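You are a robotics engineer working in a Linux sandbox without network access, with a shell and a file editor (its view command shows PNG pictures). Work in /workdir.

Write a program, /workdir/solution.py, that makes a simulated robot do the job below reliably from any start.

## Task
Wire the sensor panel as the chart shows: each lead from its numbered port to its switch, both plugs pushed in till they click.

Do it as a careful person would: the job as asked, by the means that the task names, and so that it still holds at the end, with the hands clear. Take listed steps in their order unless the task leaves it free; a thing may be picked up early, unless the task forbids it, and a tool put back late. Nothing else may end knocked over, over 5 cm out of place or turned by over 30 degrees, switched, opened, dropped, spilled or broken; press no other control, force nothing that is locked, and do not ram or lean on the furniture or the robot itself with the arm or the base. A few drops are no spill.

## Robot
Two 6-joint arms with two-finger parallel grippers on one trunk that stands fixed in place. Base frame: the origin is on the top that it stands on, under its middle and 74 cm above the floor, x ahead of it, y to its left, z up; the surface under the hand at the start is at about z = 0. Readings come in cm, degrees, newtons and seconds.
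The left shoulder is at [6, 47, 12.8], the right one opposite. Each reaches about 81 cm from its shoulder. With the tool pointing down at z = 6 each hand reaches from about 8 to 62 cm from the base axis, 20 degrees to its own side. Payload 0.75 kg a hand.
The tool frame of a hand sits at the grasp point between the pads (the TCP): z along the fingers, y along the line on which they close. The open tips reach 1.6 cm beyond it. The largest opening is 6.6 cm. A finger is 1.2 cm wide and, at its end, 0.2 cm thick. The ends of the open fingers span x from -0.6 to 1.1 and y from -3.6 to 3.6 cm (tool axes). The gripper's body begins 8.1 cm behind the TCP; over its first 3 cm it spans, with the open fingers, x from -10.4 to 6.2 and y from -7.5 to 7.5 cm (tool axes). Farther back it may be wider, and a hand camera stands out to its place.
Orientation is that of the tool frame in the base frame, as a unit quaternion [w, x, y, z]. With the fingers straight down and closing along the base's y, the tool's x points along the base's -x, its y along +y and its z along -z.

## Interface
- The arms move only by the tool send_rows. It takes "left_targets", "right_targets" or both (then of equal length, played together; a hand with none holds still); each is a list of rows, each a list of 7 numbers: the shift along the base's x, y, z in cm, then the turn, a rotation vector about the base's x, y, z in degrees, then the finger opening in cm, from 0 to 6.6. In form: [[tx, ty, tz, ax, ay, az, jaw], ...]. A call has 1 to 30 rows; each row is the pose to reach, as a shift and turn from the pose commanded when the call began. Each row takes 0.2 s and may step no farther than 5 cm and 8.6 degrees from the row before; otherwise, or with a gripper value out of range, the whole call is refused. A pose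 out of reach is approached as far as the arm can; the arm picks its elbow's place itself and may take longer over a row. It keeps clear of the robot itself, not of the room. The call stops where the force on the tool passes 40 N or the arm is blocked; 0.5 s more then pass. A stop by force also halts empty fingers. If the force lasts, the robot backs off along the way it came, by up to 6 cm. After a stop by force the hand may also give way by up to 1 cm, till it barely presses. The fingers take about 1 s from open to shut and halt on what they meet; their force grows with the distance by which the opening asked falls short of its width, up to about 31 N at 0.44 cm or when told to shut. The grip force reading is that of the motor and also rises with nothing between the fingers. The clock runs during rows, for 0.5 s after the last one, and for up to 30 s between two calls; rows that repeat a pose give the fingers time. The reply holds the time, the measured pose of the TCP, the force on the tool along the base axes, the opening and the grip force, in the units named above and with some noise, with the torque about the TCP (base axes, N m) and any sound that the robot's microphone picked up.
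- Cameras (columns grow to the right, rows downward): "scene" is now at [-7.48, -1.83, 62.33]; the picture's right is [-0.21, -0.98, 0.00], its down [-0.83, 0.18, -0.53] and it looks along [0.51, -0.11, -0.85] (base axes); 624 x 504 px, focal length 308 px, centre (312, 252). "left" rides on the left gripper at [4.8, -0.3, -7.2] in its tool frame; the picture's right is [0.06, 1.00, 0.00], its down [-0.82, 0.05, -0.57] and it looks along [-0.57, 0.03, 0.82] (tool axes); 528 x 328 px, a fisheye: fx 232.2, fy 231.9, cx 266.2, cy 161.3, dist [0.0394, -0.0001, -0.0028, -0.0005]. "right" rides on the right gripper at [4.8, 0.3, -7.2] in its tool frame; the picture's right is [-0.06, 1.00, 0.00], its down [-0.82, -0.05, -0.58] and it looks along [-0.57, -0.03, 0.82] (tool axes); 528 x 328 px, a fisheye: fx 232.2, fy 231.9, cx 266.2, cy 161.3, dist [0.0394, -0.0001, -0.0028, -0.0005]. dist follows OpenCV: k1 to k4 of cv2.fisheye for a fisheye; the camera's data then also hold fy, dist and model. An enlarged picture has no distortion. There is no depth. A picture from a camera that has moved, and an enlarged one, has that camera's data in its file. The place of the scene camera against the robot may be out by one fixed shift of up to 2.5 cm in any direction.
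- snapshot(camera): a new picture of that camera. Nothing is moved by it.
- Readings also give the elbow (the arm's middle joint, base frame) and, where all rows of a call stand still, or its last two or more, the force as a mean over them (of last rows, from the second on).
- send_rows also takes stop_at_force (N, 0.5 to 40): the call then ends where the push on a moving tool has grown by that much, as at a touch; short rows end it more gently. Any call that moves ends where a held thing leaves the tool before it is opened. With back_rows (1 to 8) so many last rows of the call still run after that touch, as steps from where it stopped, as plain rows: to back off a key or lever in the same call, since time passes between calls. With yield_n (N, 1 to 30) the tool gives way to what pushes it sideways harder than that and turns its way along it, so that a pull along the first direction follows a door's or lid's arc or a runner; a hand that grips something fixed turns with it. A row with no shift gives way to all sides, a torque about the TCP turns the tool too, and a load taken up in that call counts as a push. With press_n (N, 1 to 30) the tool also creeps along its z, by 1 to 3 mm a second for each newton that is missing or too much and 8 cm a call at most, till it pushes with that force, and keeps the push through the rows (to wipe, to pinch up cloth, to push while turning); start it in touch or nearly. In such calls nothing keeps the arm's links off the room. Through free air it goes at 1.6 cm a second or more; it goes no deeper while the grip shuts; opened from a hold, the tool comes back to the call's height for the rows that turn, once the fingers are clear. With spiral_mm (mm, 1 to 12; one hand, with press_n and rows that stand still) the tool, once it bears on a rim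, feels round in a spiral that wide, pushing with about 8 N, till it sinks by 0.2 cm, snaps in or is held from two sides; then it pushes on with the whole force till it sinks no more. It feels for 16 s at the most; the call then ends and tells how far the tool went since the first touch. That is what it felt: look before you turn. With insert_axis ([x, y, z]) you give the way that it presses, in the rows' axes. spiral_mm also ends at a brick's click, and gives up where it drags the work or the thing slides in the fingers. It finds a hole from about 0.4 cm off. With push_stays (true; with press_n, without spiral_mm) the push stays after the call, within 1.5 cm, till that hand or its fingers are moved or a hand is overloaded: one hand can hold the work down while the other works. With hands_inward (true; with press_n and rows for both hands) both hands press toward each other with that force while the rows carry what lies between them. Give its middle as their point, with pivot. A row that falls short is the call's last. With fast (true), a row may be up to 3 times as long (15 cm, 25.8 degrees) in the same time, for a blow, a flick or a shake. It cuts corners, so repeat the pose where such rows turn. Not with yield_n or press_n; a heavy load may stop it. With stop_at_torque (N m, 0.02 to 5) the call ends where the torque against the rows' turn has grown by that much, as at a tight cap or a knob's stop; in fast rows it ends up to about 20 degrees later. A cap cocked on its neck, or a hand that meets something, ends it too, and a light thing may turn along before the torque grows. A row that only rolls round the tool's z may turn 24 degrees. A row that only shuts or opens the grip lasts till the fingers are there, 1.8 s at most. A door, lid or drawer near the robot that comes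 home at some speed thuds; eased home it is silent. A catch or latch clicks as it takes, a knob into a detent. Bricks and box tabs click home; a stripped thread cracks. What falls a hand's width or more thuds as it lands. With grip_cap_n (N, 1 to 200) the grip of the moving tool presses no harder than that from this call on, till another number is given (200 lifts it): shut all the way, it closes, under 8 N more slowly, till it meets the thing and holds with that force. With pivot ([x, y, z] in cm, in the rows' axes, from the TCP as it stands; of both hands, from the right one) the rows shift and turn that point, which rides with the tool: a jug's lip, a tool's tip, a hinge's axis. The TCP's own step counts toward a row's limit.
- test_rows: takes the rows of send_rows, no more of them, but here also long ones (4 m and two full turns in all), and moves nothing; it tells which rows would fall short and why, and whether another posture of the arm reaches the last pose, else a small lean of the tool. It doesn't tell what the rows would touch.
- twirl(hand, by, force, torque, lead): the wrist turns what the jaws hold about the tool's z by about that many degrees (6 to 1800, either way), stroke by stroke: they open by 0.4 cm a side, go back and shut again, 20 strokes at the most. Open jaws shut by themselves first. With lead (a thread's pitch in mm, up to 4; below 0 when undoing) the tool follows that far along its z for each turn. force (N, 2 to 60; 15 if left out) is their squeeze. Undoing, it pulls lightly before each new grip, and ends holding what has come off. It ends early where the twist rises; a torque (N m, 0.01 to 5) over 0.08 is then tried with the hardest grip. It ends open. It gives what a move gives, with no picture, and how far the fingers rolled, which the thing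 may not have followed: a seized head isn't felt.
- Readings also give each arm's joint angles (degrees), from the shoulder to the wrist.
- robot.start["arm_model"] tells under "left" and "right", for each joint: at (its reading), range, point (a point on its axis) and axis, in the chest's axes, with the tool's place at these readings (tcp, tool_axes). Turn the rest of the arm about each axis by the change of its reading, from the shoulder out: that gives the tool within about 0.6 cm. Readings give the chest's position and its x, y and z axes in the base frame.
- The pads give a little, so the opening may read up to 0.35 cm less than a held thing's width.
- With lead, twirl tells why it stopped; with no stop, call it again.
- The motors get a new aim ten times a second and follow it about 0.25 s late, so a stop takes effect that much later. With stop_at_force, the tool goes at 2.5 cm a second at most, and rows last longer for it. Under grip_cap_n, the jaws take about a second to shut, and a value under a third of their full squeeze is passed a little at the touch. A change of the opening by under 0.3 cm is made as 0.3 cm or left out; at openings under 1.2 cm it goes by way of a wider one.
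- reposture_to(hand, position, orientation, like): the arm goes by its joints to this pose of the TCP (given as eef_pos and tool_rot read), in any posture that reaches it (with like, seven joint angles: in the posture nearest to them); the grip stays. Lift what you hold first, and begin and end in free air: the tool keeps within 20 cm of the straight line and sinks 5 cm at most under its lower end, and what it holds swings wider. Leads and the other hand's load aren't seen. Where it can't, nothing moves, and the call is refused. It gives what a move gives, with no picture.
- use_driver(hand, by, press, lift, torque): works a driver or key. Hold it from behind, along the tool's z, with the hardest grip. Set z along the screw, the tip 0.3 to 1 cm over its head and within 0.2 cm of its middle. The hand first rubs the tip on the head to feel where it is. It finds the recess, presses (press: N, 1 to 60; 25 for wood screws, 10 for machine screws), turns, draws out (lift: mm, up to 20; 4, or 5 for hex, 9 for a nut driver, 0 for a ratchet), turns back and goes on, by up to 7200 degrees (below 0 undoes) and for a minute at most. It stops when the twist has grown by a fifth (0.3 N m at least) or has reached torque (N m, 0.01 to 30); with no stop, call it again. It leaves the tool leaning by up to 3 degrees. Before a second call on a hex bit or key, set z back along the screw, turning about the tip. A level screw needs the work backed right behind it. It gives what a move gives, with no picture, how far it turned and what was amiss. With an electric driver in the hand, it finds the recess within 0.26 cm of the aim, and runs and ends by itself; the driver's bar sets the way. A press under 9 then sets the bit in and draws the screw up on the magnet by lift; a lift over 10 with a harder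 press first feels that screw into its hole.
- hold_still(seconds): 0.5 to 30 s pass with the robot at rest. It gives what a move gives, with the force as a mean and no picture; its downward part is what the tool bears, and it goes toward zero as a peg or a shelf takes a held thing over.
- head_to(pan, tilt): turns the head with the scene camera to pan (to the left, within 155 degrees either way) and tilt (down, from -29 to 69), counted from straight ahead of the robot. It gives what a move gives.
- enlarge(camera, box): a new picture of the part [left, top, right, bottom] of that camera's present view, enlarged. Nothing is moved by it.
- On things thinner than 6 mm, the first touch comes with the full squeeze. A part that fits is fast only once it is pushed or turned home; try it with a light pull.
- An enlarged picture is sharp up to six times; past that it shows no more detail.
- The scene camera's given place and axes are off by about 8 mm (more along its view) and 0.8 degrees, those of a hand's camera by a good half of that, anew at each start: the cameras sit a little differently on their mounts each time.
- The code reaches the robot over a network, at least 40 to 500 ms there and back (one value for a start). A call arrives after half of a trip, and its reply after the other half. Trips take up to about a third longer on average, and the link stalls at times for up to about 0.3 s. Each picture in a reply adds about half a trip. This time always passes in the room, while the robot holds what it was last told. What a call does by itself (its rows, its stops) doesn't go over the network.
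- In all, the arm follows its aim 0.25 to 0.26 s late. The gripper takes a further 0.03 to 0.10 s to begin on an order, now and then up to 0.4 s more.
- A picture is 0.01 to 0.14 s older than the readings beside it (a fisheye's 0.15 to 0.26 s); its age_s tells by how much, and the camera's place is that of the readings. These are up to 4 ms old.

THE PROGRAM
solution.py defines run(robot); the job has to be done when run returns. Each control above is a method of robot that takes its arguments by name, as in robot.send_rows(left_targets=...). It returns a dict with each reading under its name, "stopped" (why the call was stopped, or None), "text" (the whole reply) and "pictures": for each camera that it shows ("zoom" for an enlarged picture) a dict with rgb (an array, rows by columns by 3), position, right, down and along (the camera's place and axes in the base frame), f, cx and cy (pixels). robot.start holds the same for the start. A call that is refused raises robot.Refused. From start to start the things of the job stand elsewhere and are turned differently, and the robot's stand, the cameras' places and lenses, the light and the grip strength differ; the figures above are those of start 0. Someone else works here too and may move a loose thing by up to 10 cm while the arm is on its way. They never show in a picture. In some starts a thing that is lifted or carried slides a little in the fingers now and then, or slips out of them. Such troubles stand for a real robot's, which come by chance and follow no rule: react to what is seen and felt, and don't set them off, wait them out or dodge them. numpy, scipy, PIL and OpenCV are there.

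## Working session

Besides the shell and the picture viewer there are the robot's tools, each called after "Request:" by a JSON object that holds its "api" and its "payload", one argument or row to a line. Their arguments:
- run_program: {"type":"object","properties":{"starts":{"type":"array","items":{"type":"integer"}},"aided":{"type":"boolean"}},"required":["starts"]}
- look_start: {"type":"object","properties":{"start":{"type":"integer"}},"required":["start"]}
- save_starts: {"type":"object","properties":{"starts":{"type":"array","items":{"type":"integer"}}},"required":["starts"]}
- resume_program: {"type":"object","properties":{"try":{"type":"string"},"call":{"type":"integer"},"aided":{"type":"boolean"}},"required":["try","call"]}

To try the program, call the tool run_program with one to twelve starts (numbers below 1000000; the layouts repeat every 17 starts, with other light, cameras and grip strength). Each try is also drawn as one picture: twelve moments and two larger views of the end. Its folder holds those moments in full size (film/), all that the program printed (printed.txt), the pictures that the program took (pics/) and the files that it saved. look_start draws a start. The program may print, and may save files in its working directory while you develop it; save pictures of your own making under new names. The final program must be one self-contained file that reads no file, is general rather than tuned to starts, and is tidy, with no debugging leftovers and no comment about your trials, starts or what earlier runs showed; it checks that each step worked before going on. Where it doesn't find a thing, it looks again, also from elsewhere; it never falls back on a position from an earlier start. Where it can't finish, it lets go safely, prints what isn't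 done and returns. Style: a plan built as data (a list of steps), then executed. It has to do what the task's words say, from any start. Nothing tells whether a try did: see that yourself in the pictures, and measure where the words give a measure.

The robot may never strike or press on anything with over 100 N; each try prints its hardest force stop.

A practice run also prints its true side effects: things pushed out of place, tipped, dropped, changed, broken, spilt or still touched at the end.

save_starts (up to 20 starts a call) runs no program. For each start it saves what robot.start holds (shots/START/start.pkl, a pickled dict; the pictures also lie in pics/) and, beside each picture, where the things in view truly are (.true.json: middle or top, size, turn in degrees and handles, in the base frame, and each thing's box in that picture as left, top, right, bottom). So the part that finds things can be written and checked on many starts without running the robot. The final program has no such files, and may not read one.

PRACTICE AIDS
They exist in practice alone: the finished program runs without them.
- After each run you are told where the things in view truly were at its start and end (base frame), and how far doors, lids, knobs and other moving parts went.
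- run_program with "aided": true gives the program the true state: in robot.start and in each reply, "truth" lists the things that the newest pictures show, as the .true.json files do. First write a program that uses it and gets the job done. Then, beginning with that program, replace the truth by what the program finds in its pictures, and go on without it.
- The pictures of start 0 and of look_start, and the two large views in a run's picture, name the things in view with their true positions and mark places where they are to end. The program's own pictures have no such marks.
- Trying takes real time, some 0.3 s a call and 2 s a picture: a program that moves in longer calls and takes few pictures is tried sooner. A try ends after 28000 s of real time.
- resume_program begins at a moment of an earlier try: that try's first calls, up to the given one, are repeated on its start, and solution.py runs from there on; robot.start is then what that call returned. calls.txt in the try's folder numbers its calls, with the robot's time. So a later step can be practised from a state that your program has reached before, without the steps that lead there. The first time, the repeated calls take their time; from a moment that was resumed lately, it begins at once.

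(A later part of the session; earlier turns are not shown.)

```bash
cd /workdir && cat src/c_vision.py
```

```text
# ---------------------------------------------------------------- pictures

HUES = {"orange": 25, "yellow": 52, "green": 129, "blue": 217, "purple": 277}


class View:
    """A distortion-free picture with its camera."""

    def __init__(self, picture, shift=0.0):
        self.rgb = picture["rgb"]
        self.f = float(picture["f"])
        self.centre = np.array([picture["cx"], picture["cy"]], float) - 0.5
        self.position = np.array(picture["position"], float) + shift
        axes = np.array([picture["right"], picture["down"], picture["along"]], float).T
        self.axes = Rotation.from_matrix(axes).as_matrix()
        self.size = np.array(self.rgb.shape[1::-1])
        self.smooth = cv2.GaussianBlur(self.rgb.astype(np.float32), (0, 0), 0.8)
        self.hsv = cv2.cvtColor(self.smooth / 255, cv2.COLOR_RGB2HSV)

    def pixel(self, points):
        local = (np.asarray(points) - self.position) @ self.axes
        return self.centre + self.f * local[..., :2] / np.maximum(local[..., 2:], 0.1)

    def ray(self, uv):
        n = (np.asarray(uv, float) - self.centre) / self.f
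        return unit(np.concatenate([n, np.ones_like(n[..., :1])], -1) @ self.axes.T)

    def hit(self, uv, point, normal=UP):
        """Where the rays of these pixels meet a plane."""
        ray = self.ray(uv)
        return self.position + ray * (((point - self.position) @ normal) / (ray @ normal))[..., None]

    def scale(self, points):
        """Pixels to the cm at these points."""
        return self.f / ((np.asarray(points) - self.position) @ self.axes[:, 2])

    def inside(self, uv, margin=2):
        return np.all((uv > margin) & (uv < self.size - 1 - margin), -1)

    def mask(self, colour):
        hue, saturation, value = np.moveaxis(self.hsv, -1, 0)
        spread, least = 28, 0.3
        if colour in ("orange", "yellow"):
            wood = np.median(np.r_[0.35, saturation[(np.abs(hue - 35) < 10) & (saturation < 0.5) & (value > 0.3)]])
            spread, least = 12, np.clip(wood + 0.22, 0.47, 0.58) - 0.018 * np.clip(hue - 49, 0, 9)
        return (np.abs(wrap(hue - HUES[colour])) < spread) & (saturation > least) & (value > 0.13)


def sample(image, uv):
    """The image at an array of sub-pixel places."""
    flat = np.asarray(uv, np.float32).reshape(-1, 2)
    grid = np.concatenate([flat, np.zeros((-len(flat) % 512, 2), np.float32)]).reshape(-1, 512, 2)
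    out = cv2.remap(image, grid, None, cv2.INTER_LINEAR, borderMode=cv2.BORDER_REPLICATE)
    return out.reshape((-1,) + image.shape[2:])[:len(flat)].reshape(uv.shape[:-1] + image.shape[2:])


def disc(diameter):
    return cv2.getStructuringElement(cv2.MORPH_ELLIPSE, (int(diameter) | 1,) * 2)


def depth_in(mask):
    return cv2.distanceTransform(mask.astype(np.uint8), cv2.DIST_L2, 5)


def distance_field(mask):
    """A function from pixels to their signed distance from the mask's border."""
    field = np.where(mask, 0.5 - depth_in(mask), depth_in(~mask) - 0.5).astype(np.float32)
    field = cv2.GaussianBlur(np.clip(field, -999, 999), (0, 0), 0.8)
    return lambda uv: ndimage.map_coordinates(field, uv.T[::-1], order=1, mode="nearest")


def find_edges(view, points, tangents, reach):
    """The strongest edge beside each model point: pixel, edge, normal, strength."""
    uv = view.pixel(points)
    along = unit(view.pixel(points + 0.01 * tangents) - uv)
    normal = along[:, ::-1] * [1, -1]
    t = np.arange(-reach, reach + 0.01, 0.5)
    line = uv[:, None] + t[:, None] * normal[:, None]
    profile = sum(sample(view.smooth, line + k * along[:, None]) for k in (-1, 0, 1)) / 3
    slope = np.linalg.norm(profile[:, 2:] - profile[:, :-2], axis=-1)
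    best = np.clip(np.argmax(slope * np.exp(-0.5 * (t[1:-1] / reach) ** 2), 1), 1, slope.shape[1] - 2)
    a, b, c = (slope[np.arange(len(uv)), best + k] for k in (-1, 0, 1))
    offset = t[best + 1] + 0.5 * np.clip(0.5 * (a - c) / np.minimum(a - 2 * b + c, -1e-6), -1, 1)
    return uv, uv + offset[:, None] * normal, normal, b


def fit_fingers(view, p, R, width):
    """The shift of a hand's camera, in tool axes, that puts the fingers where the picture shows them."""
    a, b, c = np.array([[0.8, 0, 1.6], [-0.22, 0, 1.6], [-0.59, 0, -0.4]])
    edge = np.r_[np.linspace(a, b, 10)[1:-1], np.linspace(b, c, 15)[1:]]
    along = np.r_[[unit(b - a)] * 8, [unit(c - b)] * 14]
    points = np.r_[edge + [0, width / 2, 0], edge - [0, width / 2, 0]]
    grey = view.smooth.max(-1)
    dark, light = np.percentile(grey, [4, 70])
    distance = distance_field(grey < dark + 0.45 * (light - dark))

    def placed(x):
        return p + (points - x) @ R.T

    shift = np.zeros(3)
    for pixels in (20, 5, 1):
        shift = least_squares(lambda x: np.r_[distance(view.pixel(placed(x))), x], shift, loss="cauchy", f_scale=pixels).x
    _, seen, normal, _ = find_edges(view, placed(shift), np.r_[along, along] @ R.T, 3)
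    fit = least_squares(lambda x: np.sum((view.pixel(placed(x)) - seen) * normal, 1), shift, loss="cauchy", f_scale=0.5)
    return fit.x, float(np.mean(np.abs(fit.fun) < 1))


# ---------------------------------------------------------------- plugs

# Along a plug, from the joint of its coloured body and its metal collar.
RADIUS, BODY, CONE, COLLAR, TIP, GRIP = 0.7, 2.43, 0.965, 1.12, 2.22, -1.3
OUTLINE = 999


@dataclass
class Plug:
    origin: np.ndarray
    axis: np.ndarray
    score: float = 0.0

    def at(self, s):
        return self.origin + np.multiply.outer(s, self.axis)


def plug_edges(held):
    """Rows of (bounds the colour, place along the axis, radius, angle from the camera's side)."""
    span = np.linspace
    near, far = span(-60, 60, 13), np.r_[span(95, 122, 5), span(-122, -95, 5)]
    side = np.r_[span(-2.35, -2.05, 4), span(-0.25, -0.1, 2)] if held else span(-2.35, -0.15, 12)
    t = span(0.35, 0.9, 6)
    cone = -BODY - t * CONE, 0.508 - 0.178 * t
    parts = [(1, side, RADIUS, OUTLINE), (1, side, RADIUS, -OUTLINE), (1, *cone, OUTLINE), (1, *cone, -OUTLINE),
             (1, 0, 0.687, span(-70, 70, 21)), (1, 0.068 - BODY, RADIUS, far),
             (1, -BODY - CONE, 0.33, np.r_[span(100, 118, 3), span(-118, -100, 3)]),
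             (0, 0.068 - BODY, RADIUS, near), (0, -BODY, 0.665, near), (0, -BODY, 0.508, near),
             (0, -BODY - CONE, 0.33, near[::2]), (0, 0.994, 0.74, near), (0, 2.1, 0.383, span(-55, 55, 9))]
    return np.vstack([np.column_stack(np.broadcast_arrays(*part)) for part in parts])


def plug_points(camera, plug, edges):
    """The model's edge points and their tangents, as seen from the camera."""
    _, s, radius, angle = edges.T
    toward = camera - plug.origin
    toward = toward - (toward @ plug.axis) * plug.axis
    limb = np.abs(angle) == OUTLINE
    a = np.where(limb, np.sign(angle) * np.arccos(np.minimum(radius / length(toward), 1)), np.radians(angle))
    out = np.outer(np.cos(a), unit(toward)) + np.outer(np.sin(a), np.cross(plug.axis, unit(toward)))
    return plug.at(s) + radius[:, None] * out, np.where(limb[:, None], plug.axis, np.cross(plug.axis, out))


def fit_plug(view, colour, guess, held=False):
    """A plug's pose from a close view: first by its colour's border, then by all its edges."""
    edges = plug_edges(held)
    border = edges[:, 0] > 0
    distance = distance_field(view.mask(colour))
    left, above = across(guess.axis)

    def pose(x):
        return Plug(guess.origin + x[:3], unit(guess.axis + x[3] * left + x[4] * above))

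    def pixels(x, rows=edges):
        return view.pixel(plug_points(view.position, pose(x), rows)[0])

    def off_border(x):
        uv = pixels(x, edges[border])
        return np.r_[distance(uv) * view.inside(uv), x[4] / np.radians(8), 0.3 * x[:3]]

    coarse = np.zeros(5)
    for cm in (0.3, 0.08, 0):
        coarse = least_squares(off_border, coarse, loss="cauchy", f_scale=max(cm * view.scale(guess.origin), 1),
                               x_scale=[1, 1, 1, 0.3, 0.3], max_nfev=25).x
    fits = []
    for tilt in np.radians([0, -2, 2, -4, 4]):
        x = coarse + [0, 0, 0, 0, tilt]
        for reach in (3, 2, 2):
            uv, edge, normal, strength = find_edges(view, *plug_points(view.position, pose(x), edges), reach)
            weight = np.clip(strength / np.where(border, 8, 4), 0, 1) * view.inside(uv)
            miss = np.sum((uv - edge) * normal, 1)
            J = np.stack([np.sum((pixels(x + 1e-4 * k) - uv) * normal, 1) / 1e-4 for k in np.eye(5)], 1)
            step = np.zeros(5)
            for _ in range(5):
                w = weight / (1 + ((miss + J @ step) / 0.5) ** 2)
                step = -np.linalg.solve(J.T @ (w[:, None] * J) + np.eye(5), J.T @ (w * miss))
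            x, miss = x + step, miss + J @ step
        fits.append(pose(x))
        fits[-1].score = float(np.mean(weight / (1 + (miss / 0.6) ** 2)))
    return max(fits, key=lambda plug: plug.score)


def lying_plugs(view, colour, allowed, height=RADIUS):
    """Plugs of a colour that lie level where allowed(points) holds, best first."""
    mask = view.mask(colour)
    thick = depth_in(mask)
    v, u = np.nonzero(thick > 1)
    seeds = view.hit(np.c_[u, v], height * UP)
    seeds = seeds[(thick[v, u] > 0.36 * view.scale(seeds)) & (view.scale(seeds) > 0) & allowed(seeds)]
    if not len(seeds):
        return []
    seeds = seeds[np.unique(np.round(seeds[:, :2] / 0.3), axis=0, return_index=True)[1]]
    seeds = seeds[::len(seeds) // 400 + 1]
    paint = cv2.GaussianBlur(mask.astype(np.float32), (0, 0), 0.6)
    metal = np.clip((0.45 - view.hsv[..., 1]) / 0.3, 0, 1).astype(np.float32) * (1 - paint)
    # Probes: along the axis, beside it, toward the camera, weight of colour, weight of metal.
    probes = np.array([(s, side, 0, 1, 0) for s in (-2.3, -1.8, -1.3, -0.8, -0.3) for side in (-0.48, 0, 0.48)]
                      + [(s, side, 0, -1, 0) for s in (-3.2, -2.2, -1.2, -0.2) for side in (-0.98, 0.98)]
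                      + [(s, 0, 0, 1, 0) for s in (-2.8, -3.2, -3.7, -4.2)]
                      + [(s, side, 0.6, -1.5, 0.7) for s in (0.25, 0.8) for side in (-0.4, 0, 0.4)]
                      + [(1.6, 0, 0.35, -2, 0.5), (-0.2, 0, 0.7, 2, 0)])

    def score(middles, headings):
        axis = level(headings)
        side = unit(np.cross(axis, view.position - middles))
        points = (middles[:, None] + (probes[:, :1] - GRIP) * axis[:, None] + probes[:, 1:2] * side[:, None]
                  + probes[:, 2:3] * np.cross(side, axis)[:, None])
        uv = view.pixel(points)
        total = sample(paint, uv) @ probes[:, 3] + sample(metal, uv) @ probes[:, 4]
        return total / np.maximum(probes[:, 3:], 0).sum() * view.inside(uv[:, 7])

    headings = np.arange(-180, 180, 15.0)
    scores = score(np.repeat(seeds, len(headings), 0), np.tile(headings, len(seeds))).reshape(len(seeds), -1)
    steps = np.array(list(product((-1, 0, 1), repeat=3)))
    plugs = []
    while len(plugs) < 4 and scores.max() > 0.3:
        i, j = np.unravel_index(np.argmax(scores), scores.shape)
        middle, heading = seeds[i], headings[j]
        for size in (0.2, 0.15, 0.1, 0.05):
            middles, turned = middle + steps * [size, size, 0], heading + 35 * size * steps[:, 2]
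            near = score(middles, turned)
            best = near > near.max() - 0.01
            middle, heading = middles[best].mean(0), turned[best].mean()
        plugs.append(Plug(middle - GRIP * level(heading), level(heading), float(near.max())))
        scores[np.linalg.norm(seeds - seeds[i], axis=1) < 2.2] = 0
    return sorted(plugs, key=lambda plug: -plug.score)


# ---------------------------------------------------------------- sockets

RING, HOLE, SOCKET_HEIGHT = 0.9365, 0.42, 5.0


def find_holes(view, point):
    """Dark round holes about as far away as the point, placed by their apparent size."""
    scale = view.scale(point)
    grey = view.smooth.max(-1)
    around = cv2.morphologyEx(grey, cv2.MORPH_CLOSE, disc(1.3 * scale))
    holes = []
    for share in (0.35, 0.5, 0.65):
        dark = (grey < share * around).astype(np.uint8)
        for contour in cv2.findContours(dark, cv2.RETR_EXTERNAL, cv2.CHAIN_APPROX_NONE)[0]:
            if len(contour) < 10:
                continue
            centre, sides, _ = cv2.fitEllipse(contour)
            small, large = sorted(sides)
            if (0.5 < large / (2 * HOLE * scale) < 1.5 and small > 0.4 * large
                    and abs(cv2.contourArea(contour) / (np.pi * small * large / 4) - 1) < 0.08
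                    and all(length(centre - view.pixel(other)) > large / 2 for other in holes)):
                holes.append(view.position + view.ray(centre) * view.f * 2 * HOLE / large)
    return np.reshape(holes, (-1, 3))


def ringed(view, centres, normal):
    """Whether a grey ring lies round each of these places on the panel's face."""
    left, above = across(normal)
    a = np.radians(np.arange(0, 360, 20))[:, None]
    uv = view.pixel(centres[:, None] + 0.7 * (np.cos(a) * left + np.sin(a) * above))
    colours = sample(view.smooth, uv)
    hole = sample(view.smooth, view.pixel(centres)).max(-1)[:, None]
    pale = (colours.min(-1) > 0.55 * colours.max(-1)) & (colours.max(-1) > 1.3 * hole)
    return pale.mean(1) > 0.75


def fit_ring(view, centre, normal, tilt_spread, arc=(0, 360)):
    """Centre and normal of a socket's ring from its outer edge, and the share of it that was seen."""
    left, above = across(normal)
    a = np.radians(np.arange(*arc, 5.0))[:, None]

    def ring(x):
        m = unit(normal + x[3] * left + x[4] * above)
        u, v = across(m)
        return centre + x[:3] + RING * (np.cos(a) * u + np.sin(a) * v), np.cos(a) * v - np.sin(a) * u, m

    x = np.zeros(5)
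    for cm in (0.2, 0.08, 0):
        reach = max(cm * view.scale(centre), 2.5)
        uv, edge, outward, strength = find_edges(view, *ring(x)[:2], reach)
        weight = np.clip(strength / 5, 0, 1) * view.inside(uv)
        fit = least_squares(lambda y: np.r_[weight * np.sum((view.pixel(ring(y)[0]) - edge) * outward, 1),
                                            0.3 * y[3:] / np.radians(tilt_spread)],
                            x, loss="cauchy", f_scale=max(reach / 6, 0.4))
        x = fit.x
    return centre + x[:3], ring(x)[2], float(np.mean((np.abs(fit.fun[:-2]) < 0.8) & (weight > 0.3)))


def find_sockets(views, near):
    """The row of sockets from left to right, the view that shows each, and the way into them."""
    found = []
    for view in views:
        centres = view.hit(view.pixel(find_holes(view, near)), SOCKET_HEIGHT * UP)
        if len(centres):
            found += [(c, view) for c in centres[ringed(view, centres, level(0))]]
    points = np.reshape([c for c, _ in found], (-1, 3))
    rows = [np.abs((points - a) @ across(unit(b - a))[0]) < 0.4
            for a, b in product(points, points) if b[1] - a[1] > 15]
    if not rows:
        raise Trouble("no row of sockets in view")
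    row = max(rows, key=np.sum)
    sockets = []
    for centre, view in sorted((f for f, ok in zip(found, row) if ok), key=lambda f: -f[0][1]):
        whole = view.inside(view.pixel(centre + box_corners([0, -3, 0], [0, 3, 4]))).all()
        if whole and not (sockets and length(centre - sockets[-1][0]) < 1.5):
            sockets.append((centre, view))
    slope = np.polyfit(points[row, 1], points[row, 0], 1)[0]
    return sockets, unit([1, -slope, 0])


# ---------------------------------------------------------------- reading

def glyph(patch, framed=False):
    """The print on a plain patch, cut to its bounds, at a few slants; compared by dot product."""
    ink = np.linalg.norm(patch - np.median(patch, (0, 1)), axis=-1)
    ink = np.clip(ink / np.percentile(ink, 97), 0, 1).astype(np.float32)
    labels = ndimage.label(ink > 0.55)[0]
    rows, columns = ink.shape
    middle = np.intersect1d(labels[int(0.4 * rows):int(0.6 * rows)], labels[:, int(0.1 * columns):int(0.9 * columns)])
    rim = np.r_[0, labels[:, 0], labels[:, -1], np.union1d(labels[:2], labels[-2:]) * framed]
    v, u = np.nonzero(np.isin(labels, np.setdiff1d(middle, rim)))
    if len(v) < 10:
        raise Trouble("a label can't be read")
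    forms = []
    for slant in (-0.12, -0.06, 0, 0.06, 0.12):
        upright = u - slant * v
        x, y = np.meshgrid(np.linspace(upright.min(), upright.max(), 64), np.linspace(v.min(), v.max(), 24))
        form = cv2.GaussianBlur(sample(ink, np.stack([x + slant * y, y], -1)), (0, 0), 1.2).ravel()
        forms.append(unit(form - form.mean()))
    return np.array(forms)


def socket_label(view, centre, normal):
    """Whether a socket is a port of the yellow hub, and the print above it."""
    left = across(normal)[0]

    def patch(half_width):
        u, v = np.meshgrid(np.arange(half_width, -half_width, -0.04), np.arange(3.8, 1.05, -0.04))
        return view.pixel(centre + u[..., None] * left + v[..., None] * UP)

    port = sample(view.mask("yellow").astype(np.float32), patch(1.4)).mean() > 0.5
    return port, glyph(sample(view.rgb.astype(np.float32), patch(1.4 if port else 2.7)), framed=not port)


def plates(view, mask, scale, least_width, most_width):
    """Printed rectangles in a mask from top to bottom, each as (middle pixel, glyph)."""
    out = []
    whole = cv2.morphologyEx(mask.astype(np.uint8), cv2.MORPH_CLOSE, np.ones((1, int(0.8 * scale) | 1)))
    for contour in cv2.findContours(whole, cv2.RETR_LIST, cv2.CHAIN_APPROX_SIMPLE)[0]:
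        if not 8 < cv2.contourArea(contour) / scale ** 2 < 150:
            continue
        filled = cv2.drawContours(np.zeros(mask.shape, np.uint8), [contour], 0, 1, -1)
        v, u = np.nonzero(cv2.morphologyEx(filled, cv2.MORPH_OPEN, np.ones((int(2.6 * scale) | 1, 3))))
        if not len(v) or mask[v, u].mean() < 0.5:
            continue
        corners = np.array([(u[k], v[k]) for k in (np.argmin(u + v), np.argmax(u - v), np.argmax(u + v), np.argmin(u - v))], np.float32)
        if not least_width < length(corners[1] - corners[0]) / scale < most_width or np.ptp(v) > 7.5 * scale:
            continue
        frame = np.float32([[-1, -1], [120, -1], [120, 60], [-1, 60]])
        patch = cv2.warpPerspective(view.rgb.astype(np.float32), cv2.getPerspectiveTransform(corners, frame), (120, 60))
        out.append((corners.mean(0), patch))
    return sorted(out, key=lambda plate: plate[0][1])


def read_chart(view, near):
    """The chart's rows as (colour, port's glyph, switch's glyph)."""
    scale = view.scale(near)
    masks = {colour: view.mask(colour).astype(np.float32) for colour in HUES}
    grey = view.smooth.max(-1)
    dark = (grey < 0.62 * cv2.morphologyEx(grey, cv2.MORPH_CLOSE, np.ones((int(7 * scale), 1)))) & (view.hsv[..., 1] < 0.5)
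    ports, switches = plates(view, masks["yellow"] > 0, scale, 3, 8), plates(view, dark, scale, 7, 14)
    rows = []
    for colour, mask in masks.items():
        band = cv2.dilate(mask, np.ones((int(2.4 * scale) | 1, 1)))
        lines = [(sample(band, np.linspace(a[0], b[0], 40)[7:30]).mean(), a[1], b[1])
                 for a, b in product(ports, switches) if b[0][0] - a[0][0] > 15 * scale]
        share, port, switch = max(lines, key=lambda line: line[0], default=(0, None, None))
        if share > 0.7:
            rows.append((colour, glyph(port), glyph(switch)))
    if not rows or len(rows) < min(len(ports), len(switches)):
        raise Trouble("the chart can't be read")
    return rows


def match_labels(printed, labels):
    """For each printed glyph the key of the label that looks like it."""
    keys = list(labels)
    if len(keys) < len(printed):
        raise Trouble("not all sockets were found")
    likeness = np.array([[(forms @ labels[key].T).max() for key in keys] for forms in printed])
    rows, columns = linear_sum_assignment(-likeness)
    note('likeness', np.sort(likeness, 1)[:, -2:].ravel())
    by_elimination = int(len(keys) == len(printed) > 1)
    if np.sort(likeness[rows, columns])[by_elimination] < 0.5:
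        raise Trouble("the chart's labels don't match the panel's")
    return [keys[c] for c in columns]
```

```bash
cd /workdir && cat src/d_hand.py src/e_grasp.py
```

```text
# ---------------------------------------------------------------- one hand

WIDE = 6.6
BAND = np.array([0.5, 1.8, 1.1, 0.5, 0.6, 0.5])  # How far each joint's aim can move before friction lets it follow.
STIFFNESS = np.array([1.1, 2.5, 4.1, 0.45, 1.25, 0.18])  # N m for each degree that a joint lags.


class Hand:
    """An arm with soft joints: each rests at its aim, less its sag and the slack of its friction."""

    def __init__(self, robot, side):
        self.robot, self.side = robot, side
        self.read(robot.start)
        self.aim, self.jaw = self.joints, min(self.width, WIDE)
        self.sag, self.slack, self.way = np.zeros(6), np.zeros(6), np.ones(6)
        self.lens = robot.start["pictures"][side]
        view = View(self.lens)
        self.mount, self.camera_axes = (view.position - self.p) @ self.R, self.R.T @ view.axes
        self.camera_shift = np.zeros(3)
        self.panel_shift = np.zeros(3)

    def read(self, reply):
        self.p = np.array(reply[f"{self.side}_eef_pos"], float)
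        self.R = Rotation.from_quat(np.roll(reply[f"{self.side}_tool_rot"], -1)).as_matrix()
        self.width = reply[f"{self.side}_gripper_width"]
        self.joints = inverse(self.side, self.p, self.R)
        self.clicked = any(line.startswith("heard") and ("snap" in line or "click" in line) for line in reply["text"].splitlines())

    def play(self, aims, jaw=None):
        """Send joint aims as rows; a stop is raised as Trouble."""
        self.jaw = self.jaw if jaw is None else jaw
        rows = [self.aim]
        for q in aims:
            (a, Ra), (b, Rb) = forward(self.side, rows[-1]), forward(self.side, q)
            parts = int(max(length(b - a) / 4.2, length(turn_vector(Rb @ Ra.T)) / 7.5)) + 1
            rows += list(np.linspace(rows[-1], q, parts + 1)[1:])
        for first in range(1, len(rows), 30):
            origin, turned = forward(self.side, self.aim)
            targets = []
            for q in rows[first:first + 30]:
                p, R = forward(self.side, q)
                targets.append(np.r_[p - origin, turn_vector(R @ turned.T), self.jaw].tolist())
                self.slack, self.aim = np.clip(self.slack + q - self.aim, -BAND / 2, BAND / 2), q
            reply = self.robot.send_rows(**{f"{self.side}_targets": targets})
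            self.read(reply)
            if reply["stopped"]:
                self.aim, self.slack = self.joints, np.zeros(6)
                raise Trouble(f"the {self.side} hand stopped: {reply['stopped']}")

    def set_jaw(self, jaw):
        self.play([self.aim], jaw)

    def learn_sag(self, share=1.0):
        self.sag = self.sag + share * (self.aim - self.slack - self.joints - self.sag)

    def follow(self, path, jaw=None):
        """Go along joint rows through free air."""
        self.play([q + self.sag for q in path + path[-1:]], jaw)
        self.learn_sag()

    def glide(self, p, R, step=1.5, jaw=None):
        """Go straight to a pose."""
        count = int(length(p - self.p) / step) + 1
        spin = turn_vector(R @ self.R.T)
        path = [inverse(self.side, self.p + t * (p - self.p), turn(t * spin) @ self.R) for t in np.arange(1, count + 1) / count]
        if max(np.abs(np.diff([self.joints] + path, axis=0)).max(0)) > 60:
            raise Trouble("the wrist would have to turn over")
        going = path[-1] - self.joints
        slack = np.where(np.abs(going) > 0.15, np.sign(going) * BAND / 2, self.slack)
        self.play([q + self.sag + slack for q in path + path[-1:]], jaw)

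    def prepare(self, p, R, direction):
        """Have each joint settle from the side on which it will go on along this direction."""
        self.way = np.where(inverse(self.side, p + 0.3 * direction, R) > inverse(self.side, p, R), 1, -1)

    def place(self, p, R, jaw=None, share=0.5):
        """Come to rest exactly at a pose in free air, each joint from its prepared side."""
        goal = inverse(self.side, p, R)
        aim = goal + self.sag + self.way * BAND / 2
        behind = aim - self.way * (BAND + 0.4) * ((goal - self.joints) * self.way < 0.3 + BAND / 2 - self.way * self.slack)
        count = int(np.abs(behind - self.aim).max() / 2.5) + 1
        self.play([*np.linspace(self.aim, behind, count + 1)[1:], *(behind + t * (aim - behind) for t in (0, 0.45, 0.8, 1, 1))], jaw)
        self.learn_sag(share)
        note("   place", self.p - p, turn_vector(self.R @ R.T), "sag", self.sag)

    def relax(self):
        """Take the push out of the arm."""
        self.play(list(np.linspace(self.aim, self.joints + self.sag, 5)[1:]))

    def look(self, points, margin=12):
        """An enlarged picture from the hand's camera that takes in these points."""
        local = ((np.reshape(points, (-1, 3)) - self.p) @ self.R - self.mount - self.camera_shift) @ self.camera_axes
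        angle = np.arccos(unit(local)[:, 2])
        radius = angle * np.polyval([*self.lens["dist"][::-1], 1], angle ** 2)
        uv = unit(local[:, :2]) * radius[:, None] * self.lens["f"] + [self.lens["cx"], self.lens["cy"]]
        size = np.array(self.lens["rgb"].shape[1::-1])
        half = np.clip(np.ptp(uv, axis=0).max() / 2 + margin, 45, size.min() / 2 - 4)
        middle = np.clip((uv.min(0) + uv.max(0)) / 2, half, size - half)
        reply = self.robot.enlarge(camera=self.side, box=[int(b) for b in np.r_[middle - half, middle + half]])
        return View(reply["pictures"]["zoom"], self.R @ self.camera_shift)

    def calibrate(self):
        """Find where the camera really sits by the open fingers in its picture."""
        view = self.look(self.p + box_corners([-0.6, -3.3, -0.4], [0.8, 3.3, 1.6]) @ self.R.T, 25)
        shift, share = fit_fingers(view, self.p, self.R, self.width)
        note("calibrate", self.side, shift, share)
        if share < 0.5:
            return False
        self.camera_shift = self.camera_shift + shift
        return True

    def in_hand(self, plug):
        return Plug((plug.origin - self.p) @ self.R, plug.axis @ self.R, plug.score)

    def in_room(self, held):
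        return Plug(self.p + self.R @ held.origin, self.R @ held.axis, held.score)
# ---------------------------------------------------------------- choosing poses

LEAN, TRAVEL_HEIGHT, LEAD_SPAN = 28, 14.0, 44.0


@dataclass
class Grasp:
    """A way to take a plug: the tool is turned from the plug's heading by skew, leans along it and rolls about it."""
    hand: Hand
    skew: float
    lean: float
    roll: float
    cost: float = 0.0

    def opening(self, play=1.3):
        skew = np.radians(abs(self.skew))
        return 2 * RADIUS / np.cos(skew) + 1.3 * np.tan(skew) + play

    def pose(self, plug, along=GRIP):
        """The pose at which the pads close on the plug with the fingertips just clear of the top."""
        R = tool(heading_of(plug.axis) + self.skew, self.lean + np.clip(pitch_of(plug.axis), -6, 6), self.roll)
        lowest = (box_corners([-0.52, -0.85, 1.6], [0.5, 0.85, 1.6]) @ R[2]).min()
        return plug.at(along) - R @ [0.3, 0, (lowest + RADIUS - 0.08) / R[2, 2]], R


def awkwardness(skew, lean, roll):
    return (skew / 16) ** 2 + ((lean - LEAN) / 10) ** 2 + (roll / 9) ** 2


WAYS = sorted(product((0, -10, 10, -20, 20, -32, 32, -45, 45), (LEAN, 22, 35, 42), (0, -8, 8, -15, 15)), key=lambda way: awkwardness(*way))


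def lifted(panel, p, height):
    """A place at this height over p, drawn back if the panel is close."""
    return np.r_[p[:2], height] - np.clip(9 - panel.gap(p), 0, 3) * panel.normal


def pose_cost(panel, side, p, R, opening, shift=0.0):
    """What speaks against working at this pose; infinite where the arm can't get there or the gripper has no room."""
    q = inverse(side, p, R)
    if leeway(q) < 1:
        return np.inf
    above = inverse(side, lifted(panel, p - shift, TRAVEL_HEIGHT) + shift, R)
    room = panel.clearance(gripper_points(p - shift, R, opening))
    if leeway(above) < -3 or abs(above[5] - q[5]) > 90 or room < 0.8:
        return np.inf
    return 3 * max(2.2 - room, 0) ** 2 + (max(8 - leeway(q), 0) / 5) ** 2


def best_grasp(panel, hand, plug, shift=0.0, dearest=np.inf):
    """The least awkward grasp of a lying plug by this hand, or None."""
    best = None
    for way in WAYS:
        if awkwardness(*way) >= dearest:
            break
        grasp = Grasp(hand, *way)
        grasp.cost = awkwardness(*way) + pose_cost(panel, hand.side, *grasp.pose(plug), grasp.opening(), shift)
        if grasp.cost < dearest:
            best, dearest = grasp, grasp.cost
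    return best


def pose_for(held, target, roll=0.0):
    """The tool's pose that brings a held plug to the target."""
    R = tool(heading_of(target.axis), LEAN)
    R = turn(roll * target.axis) @ aligning(R @ held.axis, target.axis) @ R
    return target.origin - R @ held.origin, R


def usual_hold(grasp, along=GRIP):
    """How a plug lies in the hand once the pads have closed on it and squared it."""
    plug = Plug(np.zeros(3), level(0))
    p, R = Grasp(grasp.hand, 0, grasp.lean, grasp.roll).pose(plug, along)
    return Plug(-p @ R, plug.axis @ R)


def best_entry(panel, hand, socket, held=None):
    """Cost and roll of the best way for this hand to push a plug into a socket."""
    held = held or usual_hold(Grasp(hand, 0, LEAN, 0))
    seated = Plug(panel.sockets[socket] - COLLAR * panel.normal, panel.normal)
    ways = []
    for roll in (0, -8, 8, -16, 16, -24, 24):
        p, R = pose_for(held, seated, roll)
        room = panel.clearance(gripper_points(p, R, 2.0))
        reach = min(leeway(inverse(hand.side, p + step, R)) for step in (0 * UP, (TRAVEL_HEIGHT - p[2]) * UP - 7 * panel.normal))
        cost = (roll / 10) ** 2 + (max(10 - reach, 0) / 4) ** 2 + 3 * max(1 - room, 0) ** 2
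        ways.append((cost if reach > 1 and room > 0.3 else np.inf, roll))
    return min(ways)


def crowding(litter, plug):
    """What speaks against taking or laying a plug here, for the other leads that lie close."""
    points = plug.at(np.array([-3.0, -2, -1, 0, 1]))[:, :2]
    distance = np.linalg.norm(points[:, None] - litter, axis=-1).min(1, initial=9)
    return float(np.sum([0.4, 1, 1, 1, 0.4] * np.clip(2.4 - distance, 0, None) ** 2) / 2)


def best_hold(view, colour, plug, grasp):
    """The place along the plug and the opening at which the fingers keep best clear of other leads."""
    others = np.any([view.mask(other) for other in HUES if other != colour], 0)
    forward_, left = level(heading_of(plug.axis) + grasp.skew), level(heading_of(plug.axis) + grasp.skew + 90)
    ways = []
    for along, play in product((GRIP, GRIP + 0.5, GRIP - 0.5), (1.3, 0.7)):
        reach = grasp.opening(play) / 2 + 0.4
        a, b = np.meshgrid(np.linspace(-1, 0.7, 10), np.r_[np.arange(0.75, reach, 0.1), -np.arange(0.75, reach, 0.1)])
        points = plug.at(along) + a[..., None] * forward_ + b[..., None] * left - 0.3 * UP
        covered = sample(others.astype(np.float32), view.pixel(points)).sum() * 0.019
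        ways.append((covered + 0.08 * abs(along - GRIP) + 0.06 * (play < 1), along, grasp.opening(play)))
    note("   hold", np.array(min(ways)))
    return min(ways)[1:]
```

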